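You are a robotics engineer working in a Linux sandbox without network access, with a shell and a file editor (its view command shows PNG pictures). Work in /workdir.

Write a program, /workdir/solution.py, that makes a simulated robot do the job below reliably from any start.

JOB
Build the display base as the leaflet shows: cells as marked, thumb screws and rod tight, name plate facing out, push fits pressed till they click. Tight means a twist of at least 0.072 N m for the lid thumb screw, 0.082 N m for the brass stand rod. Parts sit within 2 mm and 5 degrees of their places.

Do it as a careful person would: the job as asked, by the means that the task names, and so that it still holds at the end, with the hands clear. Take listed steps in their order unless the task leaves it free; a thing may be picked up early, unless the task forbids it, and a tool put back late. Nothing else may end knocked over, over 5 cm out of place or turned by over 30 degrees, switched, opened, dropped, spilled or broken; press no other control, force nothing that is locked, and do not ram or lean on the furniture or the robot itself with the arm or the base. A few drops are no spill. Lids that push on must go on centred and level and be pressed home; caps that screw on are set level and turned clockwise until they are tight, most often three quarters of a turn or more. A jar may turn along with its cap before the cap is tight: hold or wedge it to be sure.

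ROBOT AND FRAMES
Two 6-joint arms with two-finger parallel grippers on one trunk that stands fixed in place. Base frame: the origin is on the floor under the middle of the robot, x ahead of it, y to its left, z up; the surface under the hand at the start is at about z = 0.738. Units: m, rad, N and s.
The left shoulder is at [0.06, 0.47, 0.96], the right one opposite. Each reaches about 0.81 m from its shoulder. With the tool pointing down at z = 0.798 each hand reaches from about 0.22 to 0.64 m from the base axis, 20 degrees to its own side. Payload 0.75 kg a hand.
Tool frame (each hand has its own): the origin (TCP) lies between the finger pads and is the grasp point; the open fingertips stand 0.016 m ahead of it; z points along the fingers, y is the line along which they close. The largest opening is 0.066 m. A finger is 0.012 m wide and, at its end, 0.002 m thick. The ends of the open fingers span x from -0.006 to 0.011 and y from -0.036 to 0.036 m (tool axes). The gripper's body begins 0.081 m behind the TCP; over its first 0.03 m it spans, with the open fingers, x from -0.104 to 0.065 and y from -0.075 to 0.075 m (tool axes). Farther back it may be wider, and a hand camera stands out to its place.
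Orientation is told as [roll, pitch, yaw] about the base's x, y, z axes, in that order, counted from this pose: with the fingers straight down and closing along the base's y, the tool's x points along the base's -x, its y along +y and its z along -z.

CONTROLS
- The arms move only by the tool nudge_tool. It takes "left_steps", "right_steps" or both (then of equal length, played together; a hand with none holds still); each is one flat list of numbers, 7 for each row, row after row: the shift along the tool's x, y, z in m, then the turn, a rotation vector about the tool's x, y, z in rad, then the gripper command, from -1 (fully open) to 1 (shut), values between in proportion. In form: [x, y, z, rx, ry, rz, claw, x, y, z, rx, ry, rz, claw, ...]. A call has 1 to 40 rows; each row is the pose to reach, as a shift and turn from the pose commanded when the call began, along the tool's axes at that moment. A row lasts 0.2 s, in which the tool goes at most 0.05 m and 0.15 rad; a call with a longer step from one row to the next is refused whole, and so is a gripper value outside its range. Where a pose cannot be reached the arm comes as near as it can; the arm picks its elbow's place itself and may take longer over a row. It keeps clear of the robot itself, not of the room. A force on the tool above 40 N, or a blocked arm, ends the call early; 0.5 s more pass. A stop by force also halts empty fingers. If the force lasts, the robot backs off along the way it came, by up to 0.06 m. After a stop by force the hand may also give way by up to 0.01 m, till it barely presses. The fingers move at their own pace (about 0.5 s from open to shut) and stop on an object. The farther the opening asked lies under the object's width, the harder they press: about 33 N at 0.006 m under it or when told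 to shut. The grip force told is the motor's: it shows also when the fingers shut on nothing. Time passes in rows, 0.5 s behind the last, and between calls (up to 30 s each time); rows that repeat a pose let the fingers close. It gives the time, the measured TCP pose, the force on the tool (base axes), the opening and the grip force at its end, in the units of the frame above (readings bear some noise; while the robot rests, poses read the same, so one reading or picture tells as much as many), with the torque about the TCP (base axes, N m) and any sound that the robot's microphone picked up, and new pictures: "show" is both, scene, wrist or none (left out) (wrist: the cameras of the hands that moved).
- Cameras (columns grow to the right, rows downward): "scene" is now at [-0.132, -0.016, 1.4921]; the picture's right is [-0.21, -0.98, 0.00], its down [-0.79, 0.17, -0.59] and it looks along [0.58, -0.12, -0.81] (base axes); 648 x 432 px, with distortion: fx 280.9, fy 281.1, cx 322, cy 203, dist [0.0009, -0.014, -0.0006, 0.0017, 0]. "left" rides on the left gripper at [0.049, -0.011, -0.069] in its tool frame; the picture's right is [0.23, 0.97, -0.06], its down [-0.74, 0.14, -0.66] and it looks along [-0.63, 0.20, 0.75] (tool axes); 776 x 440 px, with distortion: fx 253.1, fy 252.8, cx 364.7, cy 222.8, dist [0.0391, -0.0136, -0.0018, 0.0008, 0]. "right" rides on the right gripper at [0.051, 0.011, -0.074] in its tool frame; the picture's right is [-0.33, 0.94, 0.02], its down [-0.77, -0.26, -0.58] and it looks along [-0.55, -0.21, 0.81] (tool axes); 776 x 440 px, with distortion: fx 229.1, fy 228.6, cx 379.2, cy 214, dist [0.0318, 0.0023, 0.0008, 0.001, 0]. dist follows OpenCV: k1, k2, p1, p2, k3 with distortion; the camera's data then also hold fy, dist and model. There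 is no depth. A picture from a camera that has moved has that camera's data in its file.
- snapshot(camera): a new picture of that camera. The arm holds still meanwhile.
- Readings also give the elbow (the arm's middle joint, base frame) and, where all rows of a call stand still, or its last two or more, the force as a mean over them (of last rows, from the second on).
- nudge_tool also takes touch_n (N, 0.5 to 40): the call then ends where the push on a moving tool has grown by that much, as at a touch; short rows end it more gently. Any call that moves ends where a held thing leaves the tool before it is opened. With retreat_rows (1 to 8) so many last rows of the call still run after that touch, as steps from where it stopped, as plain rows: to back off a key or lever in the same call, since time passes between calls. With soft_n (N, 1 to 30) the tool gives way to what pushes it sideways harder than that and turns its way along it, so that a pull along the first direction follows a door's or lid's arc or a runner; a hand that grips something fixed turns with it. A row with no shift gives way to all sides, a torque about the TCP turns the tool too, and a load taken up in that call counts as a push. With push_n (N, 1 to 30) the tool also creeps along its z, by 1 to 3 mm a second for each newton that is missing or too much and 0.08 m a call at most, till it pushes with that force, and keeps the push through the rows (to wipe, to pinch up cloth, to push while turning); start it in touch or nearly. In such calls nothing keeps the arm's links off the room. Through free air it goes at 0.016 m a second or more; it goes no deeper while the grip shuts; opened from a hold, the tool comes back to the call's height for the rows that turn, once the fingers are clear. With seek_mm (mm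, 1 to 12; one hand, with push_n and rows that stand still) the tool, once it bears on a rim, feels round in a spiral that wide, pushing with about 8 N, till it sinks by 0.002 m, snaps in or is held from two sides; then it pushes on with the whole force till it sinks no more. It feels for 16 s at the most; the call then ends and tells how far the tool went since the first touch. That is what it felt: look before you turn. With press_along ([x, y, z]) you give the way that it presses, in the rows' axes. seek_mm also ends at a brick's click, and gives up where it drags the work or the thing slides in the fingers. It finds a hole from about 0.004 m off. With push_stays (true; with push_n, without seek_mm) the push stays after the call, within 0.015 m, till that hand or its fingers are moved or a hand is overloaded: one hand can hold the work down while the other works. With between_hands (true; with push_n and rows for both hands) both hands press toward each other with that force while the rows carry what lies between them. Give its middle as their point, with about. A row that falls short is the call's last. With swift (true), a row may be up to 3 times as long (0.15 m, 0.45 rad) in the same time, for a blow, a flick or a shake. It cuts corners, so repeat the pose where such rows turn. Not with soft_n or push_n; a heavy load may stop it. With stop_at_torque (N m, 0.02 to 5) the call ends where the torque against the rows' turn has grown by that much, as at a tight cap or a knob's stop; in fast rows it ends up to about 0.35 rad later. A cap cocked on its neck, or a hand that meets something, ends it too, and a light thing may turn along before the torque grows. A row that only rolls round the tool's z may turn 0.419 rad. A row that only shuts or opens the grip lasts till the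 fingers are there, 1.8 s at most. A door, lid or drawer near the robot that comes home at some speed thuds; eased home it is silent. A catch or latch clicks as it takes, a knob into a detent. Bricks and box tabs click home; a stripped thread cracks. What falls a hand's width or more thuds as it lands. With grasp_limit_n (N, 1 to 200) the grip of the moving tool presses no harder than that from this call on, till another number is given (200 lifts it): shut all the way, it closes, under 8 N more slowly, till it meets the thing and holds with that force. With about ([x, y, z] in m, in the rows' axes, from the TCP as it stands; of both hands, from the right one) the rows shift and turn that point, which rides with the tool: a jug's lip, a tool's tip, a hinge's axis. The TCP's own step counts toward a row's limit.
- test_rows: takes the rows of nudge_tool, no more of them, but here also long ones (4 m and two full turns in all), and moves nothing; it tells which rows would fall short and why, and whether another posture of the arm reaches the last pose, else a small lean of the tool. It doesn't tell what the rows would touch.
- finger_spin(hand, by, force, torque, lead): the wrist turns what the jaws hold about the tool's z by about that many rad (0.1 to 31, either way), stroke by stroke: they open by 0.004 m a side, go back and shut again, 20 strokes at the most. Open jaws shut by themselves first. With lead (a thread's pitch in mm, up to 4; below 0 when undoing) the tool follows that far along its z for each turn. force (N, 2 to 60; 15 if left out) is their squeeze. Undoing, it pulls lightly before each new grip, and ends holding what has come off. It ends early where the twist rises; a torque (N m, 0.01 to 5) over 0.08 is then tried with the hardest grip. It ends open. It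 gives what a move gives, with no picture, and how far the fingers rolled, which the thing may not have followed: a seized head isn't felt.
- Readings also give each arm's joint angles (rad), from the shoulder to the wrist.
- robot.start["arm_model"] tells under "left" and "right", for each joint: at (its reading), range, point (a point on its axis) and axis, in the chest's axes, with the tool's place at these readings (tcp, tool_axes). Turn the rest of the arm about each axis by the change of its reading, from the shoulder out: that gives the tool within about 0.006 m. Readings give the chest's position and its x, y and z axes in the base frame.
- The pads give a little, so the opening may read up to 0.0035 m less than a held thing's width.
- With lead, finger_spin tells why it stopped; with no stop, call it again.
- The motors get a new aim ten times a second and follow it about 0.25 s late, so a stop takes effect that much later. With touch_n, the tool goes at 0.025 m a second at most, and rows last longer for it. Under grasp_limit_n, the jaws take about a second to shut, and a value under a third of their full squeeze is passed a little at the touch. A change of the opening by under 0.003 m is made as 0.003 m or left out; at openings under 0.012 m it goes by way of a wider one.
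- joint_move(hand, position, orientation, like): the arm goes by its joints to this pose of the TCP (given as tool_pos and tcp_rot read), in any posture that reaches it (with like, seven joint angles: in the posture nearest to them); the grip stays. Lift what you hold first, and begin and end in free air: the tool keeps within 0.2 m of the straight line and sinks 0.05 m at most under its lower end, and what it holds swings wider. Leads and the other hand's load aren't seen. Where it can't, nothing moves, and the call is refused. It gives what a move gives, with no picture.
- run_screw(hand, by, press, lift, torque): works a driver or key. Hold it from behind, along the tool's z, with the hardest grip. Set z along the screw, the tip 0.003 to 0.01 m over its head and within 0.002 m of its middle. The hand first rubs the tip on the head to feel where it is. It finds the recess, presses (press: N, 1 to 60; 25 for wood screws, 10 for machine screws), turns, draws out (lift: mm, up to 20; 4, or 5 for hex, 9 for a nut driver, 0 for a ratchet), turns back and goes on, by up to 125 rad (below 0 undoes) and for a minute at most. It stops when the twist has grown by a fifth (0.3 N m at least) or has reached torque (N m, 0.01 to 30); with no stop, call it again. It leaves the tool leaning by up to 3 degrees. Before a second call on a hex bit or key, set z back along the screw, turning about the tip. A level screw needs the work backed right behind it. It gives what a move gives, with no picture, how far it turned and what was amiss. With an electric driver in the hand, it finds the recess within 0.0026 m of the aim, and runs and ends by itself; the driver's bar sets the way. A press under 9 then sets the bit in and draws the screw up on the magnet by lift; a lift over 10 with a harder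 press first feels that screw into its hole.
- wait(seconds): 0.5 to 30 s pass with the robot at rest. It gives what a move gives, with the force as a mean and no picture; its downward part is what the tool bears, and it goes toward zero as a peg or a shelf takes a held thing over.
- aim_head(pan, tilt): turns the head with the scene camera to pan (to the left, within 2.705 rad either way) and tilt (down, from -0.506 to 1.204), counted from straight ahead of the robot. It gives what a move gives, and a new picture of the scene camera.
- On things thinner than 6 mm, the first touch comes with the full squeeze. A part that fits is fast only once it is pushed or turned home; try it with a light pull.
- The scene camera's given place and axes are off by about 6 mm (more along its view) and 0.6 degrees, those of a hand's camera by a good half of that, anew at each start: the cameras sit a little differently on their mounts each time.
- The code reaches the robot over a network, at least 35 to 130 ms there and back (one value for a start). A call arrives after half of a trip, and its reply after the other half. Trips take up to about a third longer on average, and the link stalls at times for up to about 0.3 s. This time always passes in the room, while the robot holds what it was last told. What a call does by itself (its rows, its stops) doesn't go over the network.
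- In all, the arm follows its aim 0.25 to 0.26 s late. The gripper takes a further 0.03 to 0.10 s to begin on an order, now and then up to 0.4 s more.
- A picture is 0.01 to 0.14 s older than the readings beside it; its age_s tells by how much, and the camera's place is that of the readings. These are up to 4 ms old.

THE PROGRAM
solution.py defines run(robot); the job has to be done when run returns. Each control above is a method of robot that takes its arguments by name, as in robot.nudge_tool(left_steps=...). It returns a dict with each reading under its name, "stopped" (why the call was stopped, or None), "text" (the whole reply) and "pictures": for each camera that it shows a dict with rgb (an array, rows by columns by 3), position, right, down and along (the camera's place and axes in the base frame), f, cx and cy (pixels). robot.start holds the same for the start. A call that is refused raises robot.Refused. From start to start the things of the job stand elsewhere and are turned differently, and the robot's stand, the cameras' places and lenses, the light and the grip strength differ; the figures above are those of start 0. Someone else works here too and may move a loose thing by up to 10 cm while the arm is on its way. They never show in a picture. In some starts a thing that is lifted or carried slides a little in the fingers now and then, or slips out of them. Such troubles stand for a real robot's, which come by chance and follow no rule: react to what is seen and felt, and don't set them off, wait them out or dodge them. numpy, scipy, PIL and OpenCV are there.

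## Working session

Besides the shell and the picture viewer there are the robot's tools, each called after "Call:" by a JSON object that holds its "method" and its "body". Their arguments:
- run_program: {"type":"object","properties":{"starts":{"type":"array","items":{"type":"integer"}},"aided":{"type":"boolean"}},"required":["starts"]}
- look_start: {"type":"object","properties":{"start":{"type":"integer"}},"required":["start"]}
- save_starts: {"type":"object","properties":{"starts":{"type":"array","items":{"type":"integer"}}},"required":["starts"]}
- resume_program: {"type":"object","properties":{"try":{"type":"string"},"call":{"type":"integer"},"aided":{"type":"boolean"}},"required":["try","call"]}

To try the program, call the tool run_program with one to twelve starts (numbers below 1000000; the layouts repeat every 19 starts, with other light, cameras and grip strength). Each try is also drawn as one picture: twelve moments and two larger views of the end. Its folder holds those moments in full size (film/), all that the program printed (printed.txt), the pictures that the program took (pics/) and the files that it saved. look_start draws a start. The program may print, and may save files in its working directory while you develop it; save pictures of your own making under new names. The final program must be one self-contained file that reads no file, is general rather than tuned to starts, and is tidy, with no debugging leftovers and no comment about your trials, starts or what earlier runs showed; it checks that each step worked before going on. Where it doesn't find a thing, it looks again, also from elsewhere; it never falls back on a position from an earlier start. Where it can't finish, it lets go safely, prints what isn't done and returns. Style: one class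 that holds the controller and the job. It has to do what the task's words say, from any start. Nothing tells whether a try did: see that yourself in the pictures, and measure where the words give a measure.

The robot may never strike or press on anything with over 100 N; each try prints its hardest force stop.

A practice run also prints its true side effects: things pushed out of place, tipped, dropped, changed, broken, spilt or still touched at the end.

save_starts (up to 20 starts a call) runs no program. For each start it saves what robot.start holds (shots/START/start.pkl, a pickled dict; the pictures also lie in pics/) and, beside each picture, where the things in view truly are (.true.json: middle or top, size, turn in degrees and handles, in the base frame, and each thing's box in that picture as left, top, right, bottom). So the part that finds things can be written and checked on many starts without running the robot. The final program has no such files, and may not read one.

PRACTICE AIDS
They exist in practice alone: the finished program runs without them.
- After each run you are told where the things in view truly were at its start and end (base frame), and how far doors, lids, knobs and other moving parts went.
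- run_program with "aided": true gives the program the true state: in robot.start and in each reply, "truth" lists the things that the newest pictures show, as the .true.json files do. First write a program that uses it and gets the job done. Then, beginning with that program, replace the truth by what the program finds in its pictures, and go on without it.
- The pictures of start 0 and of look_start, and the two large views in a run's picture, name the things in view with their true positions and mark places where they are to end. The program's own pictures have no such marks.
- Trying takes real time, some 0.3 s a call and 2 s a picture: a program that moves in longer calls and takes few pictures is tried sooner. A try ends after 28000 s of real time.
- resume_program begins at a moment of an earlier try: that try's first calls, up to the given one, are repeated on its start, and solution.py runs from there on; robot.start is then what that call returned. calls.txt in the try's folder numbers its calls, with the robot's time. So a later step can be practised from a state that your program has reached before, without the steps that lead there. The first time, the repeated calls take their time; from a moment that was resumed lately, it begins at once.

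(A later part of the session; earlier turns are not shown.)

View /workdir/tmp/a.png

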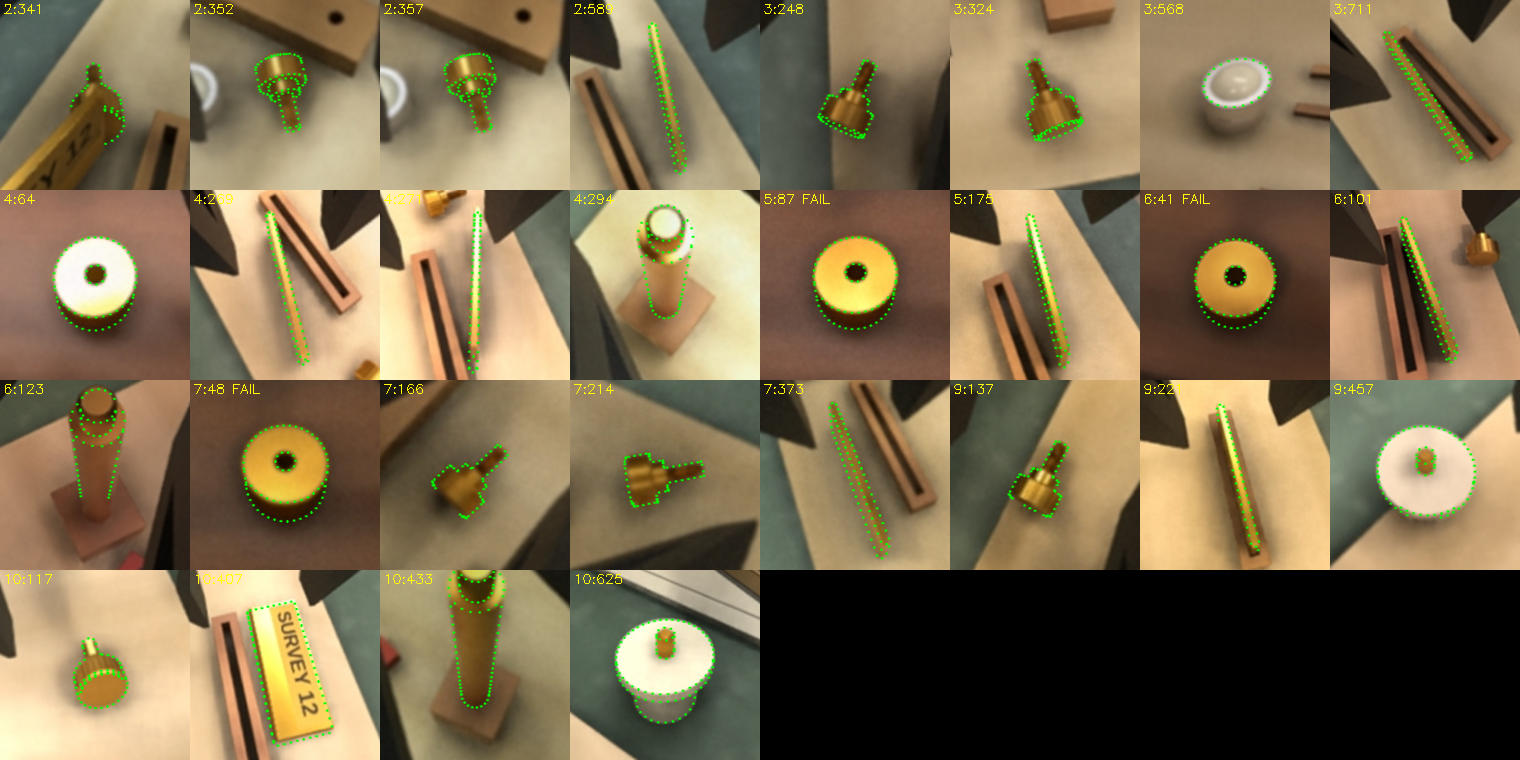

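```bash
cd /workdir && wc -l src/*.py && cat src/a_geom.py src/c_models.py
```

```text
   154 src/a_geom.py
   168 src/b_solid.py
   182 src/c_models.py
   182 src/d_vision.py
   210 src/e_find.py
   247 src/m_motion.py
   227 src/n_look.py
   121 src/o_plan.py
   112 src/p_handle.py
   143 src/q_seat.py
    64 src/r_screw.py
   147 src/s_job.py
  1957 total
"""Builds the display base with two soft arms, guided by their hand cameras.

Every thing has a small solid model. Fitting its edges to a picture tells where the
hand truly is, where a loose part lies and how a held part sits in the fingers.
"""
import copy
import itertools
import math
import re
from types import SimpleNamespace as Record

import cv2
import numpy as np
from scipy import ndimage
from scipy.linalg import block_diag
from scipy.spatial import ConvexHull
from scipy.spatial.transform import Rotation

MM = 0.001
DEG = math.pi / 180
UP = np.array([0.0, 0.0, 1.0])


# ---------------------------------------------------------------- poses

def rx(a):
    c, s = math.cos(a), math.sin(a)
    return np.array([[1, 0, 0], [0, c, -s], [0, s, c]])


def ry(a):
    c, s = math.cos(a), math.sin(a)
    return np.array([[c, 0, s], [0, 1, 0], [-s, 0, c]])


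def rz(a):
    c, s = math.cos(a), math.sin(a)
    return np.array([[c, -s, 0], [s, c, 0], [0, 0, 1]])


def turn(vector):
    return cv2.Rodrigues(np.array(vector, float))[0]


def turn_vector(R):
    return Rotation.from_matrix(R[:3, :3]).as_rotvec()


def norm(v):
    return np.linalg.norm(v, axis=-1)


def unit(v):
    return v / (norm(v)[..., None] + 1e-12)


def turn_onto(a, b):
    """The shortest turn that takes the unit vector a onto b."""
    axis = np.cross(a, b)
    return turn(unit(axis) * math.atan2(norm(axis), a @ b))


def wrap(angle):
    return (angle + math.pi) % (2 * math.pi) - math.pi


def pose(R=None, p=(0, 0, 0)):
    T = np.eye(4)
    T[:3, 3] = p
    if R is not None:
        T[:3, :3] = R[:3, :3]
    return T


def inv(T):
    return pose(T[:3, :3].T, -T[:3, :3].T @ T[:3, 3])


def apply(T, points):
    return np.asarray(points) @ T[:3, :3].T + T[:3, 3]


def shifted(T, shift):
    return pose(T, T[:3, 3] + shift)


def stepped(T, step):
    """T shifted, and turned about its own origin, both in the outer frame's axes."""
    return pose(turn(step[3:6]) @ T[:3, :3], T[:3, 3] + step[:3])


def step_between(A, B):
    return np.r_[B[:3, 3] - A[:3, 3], turn_vector(B[:3, :3] @ A[:3, :3].T)]


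# ---------------------------------------------------------------- arms

HANDS = ("left", "right")
POINTING_DOWN = np.diag([-1.0, 1.0, -1.0])
SHOULDER = {"left": np.array([0.06, 0.47, 0.96]), "right": np.array([0.06, -0.47, 0.96])}
UPPER_ARM = np.array([0.05955, 0.0, 0.3])
FOREARM = 0.3
WRIST_TO_TCP = 0.1998
JOINT_LOW = np.array([-3.0, -1.7, 0.42, -2.6, 0.2, -3.03])
JOINT_HIGH = np.array([3.0, 1.2, 2.9, 2.6, 2.15, 3.03])


def arm_frames(hand, q):
    """The tool's pose and the arm's Jacobian at the joint angles q."""
    waist = rz(q[0])
    upper = waist @ ry(q[1])
    fore = upper @ ry(q[2])
    rolled = fore @ rz(q[3])
    R = rolled @ ry(q[4]) @ rz(q[5])
    elbow = SHOULDER[hand] + upper @ UPPER_ARM
    wrist = elbow + FOREARM * fore[:, 2]
    tcp = wrist + WRIST_TO_TCP * R[:, 2]
    axes = np.array([UP, waist[:, 1], waist[:, 1], fore[:, 2], rolled[:, 1], R[:, 2]])
    points = np.array([SHOULDER[hand], SHOULDER[hand], elbow, wrist, wrist, wrist])
    return pose(R, tcp), np.c_[np.cross(axes, tcp - points), axes].T


def forward(hand, q):
    return arm_frames(hand, q)[0]


def joints_for(hand, T):
    """The joint angles (elbow up) for a pose of the tool; beyond its length the arm is stretched out."""
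    x, y, z = T[:3, 3] - WRIST_TO_TCP * T[:3, 2] - SHOULDER[hand]
    upper, kink = math.hypot(*UPPER_ARM), math.atan2(UPPER_ARM[0], UPPER_ARM[2])
    cosine = (x * x + y * y + z * z - upper ** 2 - FOREARM ** 2) / (2 * upper * FOREARM)
    bend, waist = math.acos(min(1.0, max(-1.0, cosine))), math.atan2(y, x)
    lean = math.atan2(math.hypot(x, y), z) - math.atan2(FOREARM * math.sin(bend), upper + FOREARM * cosine)
    W = (rz(waist) @ ry(lean + bend)).T @ T[:3, :3]
    return np.array([waist, lean - kink, bend + kink, math.atan2(W[1, 2], W[0, 2]),
                     math.acos(min(1.0, W[2, 2])), math.atan2(W[2, 1], -W[2, 0])])


def weight_torques(q):
    """About what the arm's own weight asks of each joint (N m)."""
    fore = q[1] + q[2]
    along, across = math.cos(q[4]), math.sin(q[4])
    hand = 0.47 * (math.sin(fore) * along + math.cos(fore) * math.cos(q[3]) * across)
    elbow = 3.73 * math.sin(fore) + hand
    return np.array([0, 6.14 * math.sin(q[1]) + 1.05 * math.cos(q[1]) + elbow, elbow,
                     -0.47 * math.sin(fore) * math.sin(q[3]) * across,
                     0.47 * (math.sin(fore) * math.cos(q[3]) * along + math.cos(fore) * across), 0])


def read_pose(reply, hand):
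    roll, pitch, yaw = reply[hand + "_tcp_rot"]
    return pose(rz(yaw) @ ry(pitch) @ rx(roll) @ POINTING_DOWN, reply[hand + "_tool_pos"])


# ---------------------------------------------------------------- the kit, in mm before its scale
# The kit's frame: origin under the box's middle, x to the right, y away from the robot, z up.

BAYS = (-28, 0, 28)
TABLE_LEVEL = -9
RACK_HOLES = ((150, -106.3), (150, -58.1))
ROD_STAND = (-345.1, 48.8)


def finger_shapes(side):
    """One finger in the tool's axes, with the inner edge of its tip at y = 0."""
    cuts = [(15.2, -0.9, 8.5, 0, 2), (-40.8, -22.3, 21.2, 5.6, 22), (-54, -27, 30, 7, 27), (-86, -21, 25, 10, 27)]
    shapes = []
    for front, back in zip(cuts, cuts[1:]):
        shape = block("finger", (0, 1), (0, 1), (0, 1), sharp=not shapes)
        shape.corners = np.array([(cut[1 + i], side * cut[3 + j], cut[0])
                                  for i in (0, 1) for j in (0, 1) for cut in (back, front)], float)
        shapes.append(shape)
    return shapes


FINGERS = {side: solid(finger_shapes(side), 1) for side in (-1, 1)}
HAND_BODY = solid([block("finger", (-24, 24), (-75, 75), (-100, -73)), block("finger", (38, 70), (-40, 40), (-100, -64)),
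                   block("finger", (-104, 45), (-30, 30), (-140, -92)), block("finger", (-35, 35), (-35, 35), (-230, -100))], 1)
TIP = np.array([3.8, 0, 16.2]) * MM


def fingers_at(T, width):
    return [(model, T @ pose(p=(0, side * width / 2, 0))) for side, model in FINGERS.items()]


def hand_at(T, width):
    """All of a hand that can touch; the pads stand a millimetre beyond the fingers that are seen."""
    return fingers_at(T @ pose(p=MM * UP), width) + [(HAND_BODY, T)]


def slotted(stuff, x, y, length, width, zs):
    """A block with a slot for the name plate."""
    return [block("black", span(x, 63), span(y, 3.8), paint(zs[1])),
            *(block(stuff, span(x, length), (y + k * 1.9, y + k * width / 2), zs) for k in (-1, 1)),
            *(block(stuff, (x + k * 31.5, x + k * length / 2), span(y, 3.8), zs) for k in (-1, 1))]


def box_shapes():
    shapes = [block("pine", (-95, 95), (-60, 60), (0, 8), sharp=False),
              block("brass", (-7, 7), (-7, 7), (8, 29)), drum("black", 0, 0, 3, paint(29)),
              block("holder", (-71, -13), (-42, 42), (8, 12))]
    for k in (-1, 1):
        shapes += [block("pine", (-95, 95), (55 * k, 60 * k), (0, 34)),
                   block("pine", (90 * k, 95 * k), (-55, 55), (0, 34)),
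                   block("pine", (74 * k, 90 * k), (-8, 8), (8, 29)), drum("black", 82 * k, 0, 2.45, paint(29)),
                   block("pine", (80 * k, 90 * k), (45, 55), (8, 29)),
                   block("pine", (80 * k, 90 * k), (-55, -45), (8, 29)),
                   drum("white", 41 - 19 * k, 32 * k, 3, (8, 14)),
                   drum("grey", 41 + 19 * k, 32 * k, 4.5, (8, 14)),
                   drum("grey", 41 + 19 * k, 32 * k, 2, (14, 20), sharp=False)]
    for y in BAYS:
        shapes += [block("unknown", (-16.2, -13.2), span(y, 12), (12, 20.7)),
                   block("unknown", (-70.8, -67.8), span(y, 12), (12, 20.7)),
                   block("holder", (-45, -39), span(y - 8.7, 2.4), (12, 17), sharp=False),
                   block("holder", (-45, -39), span(y + 8.7, 2.4), (12, 17), sharp=False)]
    return shapes


def mat_shapes():
    shapes = [block("mat", (-400, 400), (-170, 130), (TABLE_LEVEL, 0)),
              block("table", (-600, 600), (-220, 400), (-60, TABLE_LEVEL), sharp=False),
              block("beech", (138, 162), (-120.3, -44.1), (0, 14)),
              *slotted("beech", 245, -120, 72, 12, (0, 8.3)),
              block("beech", span(ROD_STAND[0], 30), span(ROD_STAND[1], 30), (0, 26.7))]
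    shapes += [drum("black", x, y, 2.65, paint(14)) for x, y in RACK_HOLES]
    shapes += [block("beech", (-210, -181.3), span(y + k * 7.2, 3.8), (0, 2.4)) for y in (-23.3, -69.2, -115) for k in (-1, 1)]
    shapes += [block("beech", (-320.4, -280.6), span(y, 6), (0, 8)) for y in (-102, -48.3)]
    return shapes


PART_SHAPES = {
    "cell": [drum("blue", 0, 0, 6.93, (-24.5, 9.8)), drum("copper", 0, 0, 6.93, (9.8, 23.6)),
             drum("steel", 0, 0, 2.5, (23.8, 25), sharp=False)],
    "board": [block("green", (-26, 26), (-38, 38), (0, 2)),
              drum("unknown", -19, -32, 2.3, paint(2)), drum("unknown", 19, 32, 2.1, paint(2)),
              block("steel", (-3.9, 13.9), (-24.9, -7.1), (2, 12)), drum("steel", 5, -16, 2.6, (12, 32)),
              block("black", (-15, 9), (12, 24), (2, 3.3)), block("brass", (-10, 4), (17, 19), (3.3, 8.9)),
              block("black", (14, 22), (-2, 8), (2, 3.4)), drum("black", -17, -10, 2.9, (2, 8.6))],
    "flasher": [block("red", (-13, 13), (-7, 7), (0, 9.9)), block("black", (-6, 6), (-3, 3), (9.9, 10.6))],
    "lid": [block("walnut", (-89.6, 89.6), (-54.6, 54.6), (0, 5)),
            drum("brass", 0, 0, 12.9, (5, 17.9)), drum("black", 0, 0, 3.1, paint(17.9)),
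            drum("black", -52, 32, 3.6, (5, 13)), drum("black", 52, 32, 3.6, (5, 13)),
            drum("unknown", -82, 0, 2.5, paint(5)), drum("unknown", 82, 0, 2.5, paint(5)),
            drum("unknown", 46, -16, 4, paint(5)),
            *slotted("walnut", -37, -40, 70, 10, (5, 13))],
    "screw": [drum("brass", 0, 0, 2.4, (0, 12)), drum("brass", 0, 0, 5, (12, 16)), drum("brass", 0, 0, 8, (16, 23.5)),
              drum("brass", 0, 0, 7, (23.5, 24))],
    "lamp": [drum("chrome", 0, 0, 9, (0, 17), sharp=False), drum("steel", 0, 0, 9, paint(17)),
             drum("white", 0, 0, 6.6, (17, 18), sharp=False), drum("white", 0, 0, 4.5, (18, 20), sharp=False)],
    "cap": [drum("black", 0, 0, 10, (0, 14)), drum("grey", 0, 0, 7.1, (14, 15.2))],
    "plate": [block("brass", (-31, 31), (-1.5, 1.5), (0, 24))],
    "rod": [drum("brass", 0, 0, 2.5, (0, 24.6)), drum("brass", 0, 0, 5.9, (24.6, 124.5)),
            drum("brass", 0, 0, 3.6, (124.5, 133.6))],
    "mount": [drum("grey", 0, 0, 10.3, (0, 16)), drum("grey", 0, 0, 16, (16, 19)), drum("brass", 0, 0, 2.9, (19, 26.5))],
}
COUNTS = {**dict.fromkeys(PART_SHAPES, 1), "cell": 3, "screw": 2, "lamp": 2}
# By which colours a loose part is first noticed, and at which heights they show.
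MAIN_COLOURS = {"lid": (["walnut"], (5, 12)), "board": (["green"], (3, 11)), "mount": (["grey"], (12, 19)),
                "rod": (["brass"], (6, 50, 80)), "cell": (["blue", "copper"], (7, 14)), "flasher": (["red"], (6, 13)),
                "cap": (["black", "grey"], (5, 13)), "lamp": (["white"], (10, 17, 22)), "screw": (["brass"], (8, 15)),
                "plate": (["brass"], (3, 10, 18))}
# In how many turns about its z axis a part looks and fits the same.
ROUND = 24
SYMMETRY = {**dict.fromkeys(PART_SHAPES, ROUND), "board": 1, "flasher": 2, "lid": 1, "plate": 1}
# Where a part is gripped: the point, the closing directions about z (degrees), its width, how far the tips pass it.
GRIPS = {
    "cell": [((0, 0, z), (0,), 14, (4.5, 3)) for z in (-11, 11, 0)],
    "board": [((5, -16, 7), (0, 90, 180, 270), 17.8, (3.5, 2, 0.5))],
    "flasher": [((0, 0, 5), (0,), 14, (3.5, 2, 0.5)), ((0, 0, 5), (90,), 26, (3.5, 2, 0.5))],
    "lid": [((0, 0, 11.5), range(0, 360, 15), 25.8, (5, 3, 1.5))],
    "screw": [((0, 0, 20), (0,), 15.8, (5, 3.5))],
    "lamp": [((0, 0, 10), (0,), 18, (6, 3.5))],
    "cap": [((0, 0, 8), (0,), 20, (5, 3))],
    "plate": [((x, 0, 18), (0, 180), 3, (6.5, 4)) for x in (0, -14, 14)],
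    "rod": [((0, 0, z), (0,), 11.8, (9, 3.5)) for z in (80, 110)],
    "mount": [((0, 0, 17.5), (0,), 32, (6, 3.5))],
}
# Further grips, only good for getting a part out of a cramped place.
SPARE_GRIPS = {
    "cell": [((0, 0, z), (0,), 14, (3, 1.5)) for z in (-5, 5, -17, 17, -22, 21)],
    "board": [((5, -16, 22), range(0, 360, 30), 5.2, (6, 2))],
    "flasher": [((x, 0, 6), (0,), 14, (3, 1, -0.5)) for x in (0, -6, 6, -11, 11)],
    "screw": [((0, 0, z), (0,), width, (3, 1.5)) for z, width in ((17, 15.8), (23, 15.8), (4, 4.6))],
    "lamp": [((0, 0, 13), (0,), 18, (3, 1))],
    "cap": [((0, 0, 11), (0,), 20, (3, 1))],
    "plate": [((x, 0, 18), (0, 180), 3, (4, 0)) for x in (-26, 26)],
    "rod": [((0, 0, z), (0,), 11.8, (4, 2)) for z in (45, 70)],
    "mount": [((0, 0, 23), (0,), 5.8, (3, 1.5)), ((0, 0, 7), (0,), 20.6, (4, 2))],
}
# Where the fingertips press a part home, in the same form.
PRESSES = {
    "cell": [((-6.9, 0, 0), (0,), 4, (0,))],
    "board": [((5, -16, 32), range(0, 360, 30), 0, (0,))],
    "flasher": [((0, 0, 10.6), range(0, 180, 30), 0, (0,))],
    "lamp": [((0, 0, 18), (0,), 10, (0,))],
    "cap": [((0, 0, 15.2), (0,), 4, (0,))],
    "plate": [((0, 0, 24), (60, 90, 120, 240, 270, 300), 20, (0,))],
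    "mount": [((0, 0, 19), (0,), 12, (0,))],
}
# At which heights a threaded part can be turned, its width there and the most turns that it may take.
THREADS = {"screw": ((20.5,), 15.8, 9), "rod": ((108, 85, 62), 11.8, 12)}
# How a part goes in: how far above its place it first touches, below which height it has found its way,
# how far it leans to feel for that (degrees) and how hard it is pressed while it is still held (N).
FITS = {kind: Record(rim=rim * MM, inside=inside * MM, lean=lean * DEG, force=force) for kind, rim, inside, lean, force in (
    ("cell", 8.7, 6.5, 0, 8), ("board", 6, 3.5, 0, 31), ("flasher", 5.5, 2, 0, 31), ("lid", 16.5, 2, 0, 8),
    ("screw", 12.3, 9, 12, 0), ("lamp", 7.7, 5.3, 0, 14), ("cap", 10, 7, 0, 14), ("plate", 7.7, 5.3, 0, 31),
    ("rod", 24, 14, 6, 0), ("mount", 8.8, 6.3, 0, 14))}
# The leaflet's steps: the part, what it goes on and its place there.
STEPS = [Record(kind=kind, support=support, place=place) for kind, support, place in (
    *(("cell", "box", pose(ry(math.pi / 2), (-42, y, 19))) for y in BAYS),
    ("board", "box", pose(p=(41, 0, 14))),
    ("flasher", "board", pose(p=(-3, 18, 3.3))),
    ("lid", "box", pose(p=(0, 0, 29))),
    *(("screw", "lid", pose(p=(x, 0, -7.5))) for x in (82, -82)),
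    *(("lamp", "lid", pose(p=(x, 32, 5))) for x in (-52, 52)),
    ("cap", "board", pose(p=(5, -16, 22))),
    ("plate", "lid", pose(p=(-37, -40, 5))),
    ("rod", "lid", pose(p=(0, 0, -6.7))),
    ("mount", "rod", pose(p=(0, 0, 124.5))))]
# The turns that lay a part on the faces on which it can rest, the usual one first;
# threaded parts are put down on the second.
UPRIGHT, ON_SIDE, ON_HEAD = np.eye(3), ry(math.pi / 2), ry(math.pi)
FACES = {"cell": [ON_SIDE], "board": [UPRIGHT], "lid": [UPRIGHT], "rod": [UPRIGHT, ON_SIDE],
         "flasher": [UPRIGHT, rx(math.pi / 2), ON_HEAD], "plate": [UPRIGHT, rx(math.pi / 2)],
         "screw": [ON_SIDE, ry(70 * DEG), ON_HEAD], "lamp": [UPRIGHT, ON_SIDE], "cap": [UPRIGHT, ON_SIDE, ON_HEAD],
         "mount": [UPRIGHT, ry(70 * DEG), ry(150 * DEG)]}


def rest_poses(kind, model, face, turns):
    """The poses of a part that rests on one face on the level 0, with its middle over the origin."""
    upright = abs(face[2, 2]) > 0.99
    T = pose(face, -face @ model.middle)
    T = shifted(T, -apply(T, model.frame)[:, 2].min() * UP)
    return [pose(rz(2 * math.pi * k / turns)) @ T for k in range(max(turns // SYMMETRY[kind], 1) if upright else turns)]
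```

```bash
cd /workdir && cat src/m_motion.py
```

```text
# ---------------------------------------------------------------- the controller

DROOP = np.array([0, 2.6, 2.3, 12, 5, 0]) / 1000
FRICTION = np.array([2.7, 3.4, 7, 2.5, 2.6, 3.6]) / 1000
LOAD_FRICTION = np.array([0, 1.45, 0, 2.7, 3.6, 0]) / 1000
OPENING = 0.066
STIFFNESS = np.array([130.0, 265, 227, 78, 44, 10])
PATIENCE = 8
TRUNK_EDGE = (0.18, 0.86)
PARK = {"left": (0.24, 0.55, 1.03), "right": (0.24, -0.62, 1.03)}
# What is learnt of an arm: its base (shift, turn), joint zeros, sag, camera mount (shift, turn) and the kit's scale.
ERROR_SIZES = np.r_[[12 * MM] * 3, 0.1 * DEG, 0.1 * DEG, 0.8 * DEG, np.array([1.5, 0.7, 0.7, 3, 2, 3]) * DEG,
                    0, 0.0005, 0.0015, 0.005, 0.005, 0, [5 * MM] * 3, [0.5 * DEG] * 3, 0.015]


class Setback(Exception):
    """A step did not work out."""


class Builder:
    """The controller and the job. All poses are in the frame of the kit unless they are named as read."""

    def __init__(self, robot):
        self.robot = robot
        self.arms = {hand: Record(hand=hand, claw=-1.0, load=None, errors=np.zeros(len(ERROR_SIZES)),
                                  sizes=ERROR_SIZES.copy(), sightings=[], doubt=np.diag(ERROR_SIZES),
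                                  fix=np.eye(4), trim=np.zeros((3, 6)), parked=False, astray=False) for hand in HANDS}
        self.steps, self.parts, self.furniture, self.in_work = copy.deepcopy(STEPS), [], [], None
        self.random = np.random.default_rng(0)
        self.take(robot.start)

    # ------------------------------------------------------------ readings

    def take(self, reply):
        for arm in self.arms.values():
            arm.read = read_pose(reply, arm.hand)
            arm.q = joints_for(arm.hand, arm.read)
            arm.width = reply[arm.hand + "_width"]
            arm.wrench = np.r_[reply[arm.hand + "_wrist_force"], reply[arm.hand + "_moment"]]
        return self.listen(reply)

    def listen(self, reply):
        """Notes which push fit has clicked home or come off again: that of the part in work, or else the one next to it."""
        work, heard = self.in_work, " ".join(re.findall(r"^heard.*", reply.get("text", ""), re.MULTILINE))
        for sound in re.findall("snap|click|pop", heard):
            parts = [part for part in self.parts
                     if part.kind in PRESSES and (part.step or part is work) and part.fast == (sound == "pop")]
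            gaps = [-1 if part is work else gap_between([(work.model, work.pose)], [(part.model, part.pose)], 1) for part in parts]
            if parts:
                parts[np.argmin(gaps)].fast = sound != "pop"
        return reply

    def base(self, errors):
        """The robot's base frame, as seen from the kit."""
        return stepped(np.eye(4), errors[:6]) @ inv(self.kit)

    def tool(self, arm, q=None, errors=None):
        """Where the tool truly is when the joints read q."""
        q, errors = arm.q if q is None else q, arm.errors if errors is None else errors
        return arm.fix @ self.base(errors) @ forward(arm.hand, q + errors[6:12] + errors[12:18] * weight_torques(q))

    def joints(self, arm, T):
        """The readings at which the tool truly is at T, or None where it can't get."""
        T = inv(arm.fix @ self.base(arm.errors)) @ T
        q = joints_for(arm.hand, T) - arm.errors[6:12]
        q = q - arm.errors[12:18] * weight_torques(q)
        q[5] = wrap(q[5])
        if T[0, 3] < 0.42 and (apply(forward(arm.hand, q), HAND_BODY.frame[::7])[:, ::2] < TRUNK_EDGE).all(1).any():
            return None
        return q if (q > JOINT_LOW).all() and (q < JOINT_HIGH).all() else None

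    def mount(self, arm, errors=None):
        """The hand camera's pose in the tool's frame."""
        return stepped(arm.mount, (arm.errors if errors is None else errors)[18:24])

    # ------------------------------------------------------------ moving

    def jump(self, arm, T):
        """Moves in free air to a pose as read; afterwards the commanded pose is known."""
        orientation = Rotation.from_matrix(T[:3, :3] @ POINTING_DOWN).as_euler("xyz")
        self.take(self.robot.joint_move(hand=arm.hand, position=T[:3, 3].tolist(), orientation=orientation.tolist()))
        arm.aim, arm.astray = joints_for(arm.hand, T), False

    def send(self, arm, aims, swift=False, **stops):
        """Commands joint angles one after the other, in as many rows and calls as it takes."""
        rows = [arm.aim]
        for aim in aims:
            step = step_between(forward(arm.hand, rows[-1]), forward(arm.hand, aim))
            count = int(max(norm(step[:3]) / 0.045, norm(step[3:]) / (0.42 if swift else 0.14))) + 1
            rows += list(np.linspace(rows[-1], aim, count + 1)[1:])
        for first in range(1, len(rows), 40):
            back = inv(forward(arm.hand, arm.aim))
            steps = [np.r_[step_between(np.eye(4), back @ forward(arm.hand, row)), arm.claw] for row in rows[first:first + 40]]
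            reply = self.take(self.robot.nudge_tool(**{arm.hand + "_steps": np.ravel(steps).tolist()}, swift=swift, **stops))
            arm.aim = rows[first:first + 40][-1]
            if reply["stopped"]:
                self.halted(arm, reply["stopped"])

    def halted(self, arm, reason):
        """After a move that was cut short the commanded pose is known only roughly."""
        arm.aim, arm.astray = self.resting_aim(arm.q), True
        raise Setback(f"the {arm.hand} arm was stopped: {reason}")

    def resting_aim(self, q, way=0):
        """The command that holds the joints at q, on the verge of moving in the given directions."""
        torques = weight_torques(q)
        return q - DROOP * torques + way * (FRICTION + LOAD_FRICTION * abs(torques))

    def follow(self, arm, path, free=True, swift=False):
        """Leads the joints along a path, the commands running ahead by the friction last felt in free air."""
        start, aims, joints = arm.q, [], np.arange(6)
        arm.trim *= np.exp(-abs(path[-1] - start) / 0.05)
        for before, q in zip([start, *path], path):
            moving = (abs(path[-1] - start) > 0.0003) | (abs(q - before) > 0.0003)
            way = np.sign(q - before).astype(int) * moving
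            aims.append(self.resting_aim(q, way) + arm.trim[way, joints])
        self.send(arm, aims + aims[-1:], swift)
        if free:
            miss = step_between(arm.read, forward(arm.hand, path[-1]))
            if norm(miss[:3]) > 0.012 or norm(miss[3:]) > 0.1:
                self.halted(arm, "it fell short")
            arm.trim[way, joints] += 0.7 * abs(way) * np.clip(path[-1] - arm.q, -0.008, 0.008)

    def bear(self, arm, path, forces, point=TIP, **options):
        """Leads the joints along a path while a point of the tool bears on the work with the given forces (N)."""
        if any(q is None for q in path):
            raise Setback(f"the {arm.hand} arm can't reach that far")
        aims = []
        for before, q, force in zip([path[0], *path], path, np.array(forces) @ self.base(arm.errors)[:3, :3]):
            T, jacobian = arm_frames(arm.hand, q + arm.errors[6:12])
            torques = np.r_[force, np.cross(T[:3, :3] @ point, force)] @ jacobian
            moving = (abs(path[-1] - path[0]) > 0.001) | (abs(q - before) > 0.002)
            aims.append(self.resting_aim(q, np.sign(q - before) * moving) + torques / STIFFNESS)
        self.send(arm, aims + aims[-1:], **options)

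    def press(self, arm, forces):
        """Leans straight down on what the hand touches, with one force after the other (N)."""
        self.bear(arm, [arm.q] * len(forces), -np.outer(forces, UP))

    def eased(self, arm, corners, speed=0.04):
        """Rows along a line of joint angles, starting and ending gently; speed is in m a row."""
        corners = np.array(corners)
        lengths = [max(norm(step[:3]), 0.3 * norm(step[3:]), 1e-6)
                   for step in (arm_frames(arm.hand, (a + b) / 2)[1] @ (b - a) for a, b in zip(corners, corners[1:]))]
        marks = np.r_[0, np.cumsum(lengths)]
        left, rows = 0.0, []
        while left < marks[-1]:
            rows.append([np.interp(marks[-1] - left, marks, joint) for joint in corners.T])
            left += min(speed, 0.0015 + 0.7 * left, 0.004 + 0.5 * (marks[-1] - left))
        return list(np.array(rows[::-1]))

    def line(self, arm, A, B):
        """Joint angles along the straight way from one pose of the tool to another, or None."""
        step = step_between(A, B)
        count = int(max(norm(step[:3]) / 0.01, norm(step[3:]) / 0.1)) + 1
        path = [self.joints(arm, stepped(A, step * k / count)) for k in range(1, count + 1)]
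        if any(q is None for q in path) or abs(np.diff(path, axis=0)).max(initial=0) > 1:
            return None
        return path

    def slide(self, arm, T, speed=0.02, **options):
        """Moves the tool straight to a pose nearby."""
        path = self.line(arm, self.tool(arm), T)
        if path is None or abs(path[0] - arm.q).max() > 1:
            raise Setback(f"the {arm.hand} arm can't reach that far")
        self.follow(arm, self.eased(arm, [arm.q, *path], speed), **options)

    def settle(self, arm, T, point, tolerance, tries):
        """Brings a point of the tool over its place at T; small misses are left to the wrist, which sticks least."""
        lever = pose(p=point)
        for _ in range(tries):
            now = self.tool(arm) @ lever
            miss = step_between(now, T @ lever)
            if norm(miss[:3]) > 2.5 * MM or norm(miss[3:]) > 1.2 * DEG:
                self.slide(arm, T)
            elif norm(miss[:2]) > tolerance:
                slopes = np.array([step_between(now, self.tool(arm, arm.q + 0.001 * joint) @ lever) for joint in np.eye(6)[3:]])
                weights = np.array([1, 1, 0.1, 0.02, 0.02, 0.04])
                change = 0.001 * np.linalg.lstsq((slopes * weights).T, miss * weights, rcond=None)[0]
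                self.follow(arm, [arm.q + np.r_[0, 0, 0, change]])
            else:
                return

    # ------------------------------------------------------------ keeping clear

    def scenery(self, *without):
        """All that stands on the table, as (model, pose) pairs."""
        held = [arm.load for arm in self.arms.values()]
        return [(thing.model, thing.pose) for thing in (self.mat, self.box, *self.parts)
                if not any(thing is other for other in (*without, *held))]

    def clearance(self, arm, T, limit):
        """How near the hand and its load come to anything, with the tool at T."""
        movers = hand_at(T, arm.width)
        if arm.load:
            movers.append((arm.load.model, T @ arm.load.in_hand))
        return gap_between(movers, self.scenery() + self.furniture, limit)

    def raised(self, arm, T, height):
        """Joint angles along a way from T up to a height, drawn in toward the shoulder where the arm is too short."""
        rise = max(height - T[2, 3], 0)
        inward = unit((apply(self.base(arm.errors), SHOULDER[arm.hand]) - T[:3, 3]) * (1, 1, 0))
        for pull in (0, 0.2, 0.5, -0.4):
            path = self.line(arm, T, shifted(T, rise * (UP + pull * inward))) if rise else []
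            if path is not None:
                return path
        return None

    def travel(self, arm, T):
        """Takes the tool to a pose in free air, over whatever stands between."""
        if arm.astray and self.clearance(arm, self.tool(arm), 0.02) > 0.015:
            self.jump(arm, forward(arm.hand, self.resting_aim(arm.q)))
        if norm(self.tool(arm)[:3, 3] - T[:3, 3]) > 0.1:
            arm.fix = np.eye(4)
        goal, here = self.joints(arm, T), self.tool(arm)
        if goal is None:
            raise Setback(f"the {arm.hand} arm can't reach that far")
        enough = min(self.clearance(arm, end, 0.025) for end in (here, T)) - 2 * MM
        routes = []
        for height in (0, 0.09, 0.13, 0.17, 0.22, 0.27, 0.33):
            up, down = self.raised(arm, here, height), self.raised(arm, T, height)
            if up is None or down is None:
                continue
            up, down = [arm.q, *up], [*down[::-1], goal]
            across = np.linspace(up[-1], down[0], int(abs((up[-1] - down[0]) * (3, 3, 3, 1.5, 1.5, 0.7)).max() / 0.1) + 3)
            gap = min(self.clearance(arm, self.tool(arm, q), 0.025) for q in [*up[::2], *across, *down[::2]])
            routes.append((gap, [*up, *across[1:-1], *down]))
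            if gap >= enough:
                break
        gap, route = max(routes, key=lambda route: route[0], default=(-1, None))
        if gap < min(enough, 6 * MM):
            raise Setback(f"the {arm.hand} arm finds no free way")
        arm.parked = False
        self.follow(arm, self.eased(arm, route))

    def park(self, arm):
        if not arm.parked:
            self.travel(arm, inv(self.kit) @ pose(POINTING_DOWN, PARK[arm.hand]))
            arm.parked = True

    def call_up(self, arm):
        """Gives the table to one arm."""
        for other in self.arms.values():
            if other is not arm:
                self.park(other)
        return arm
```

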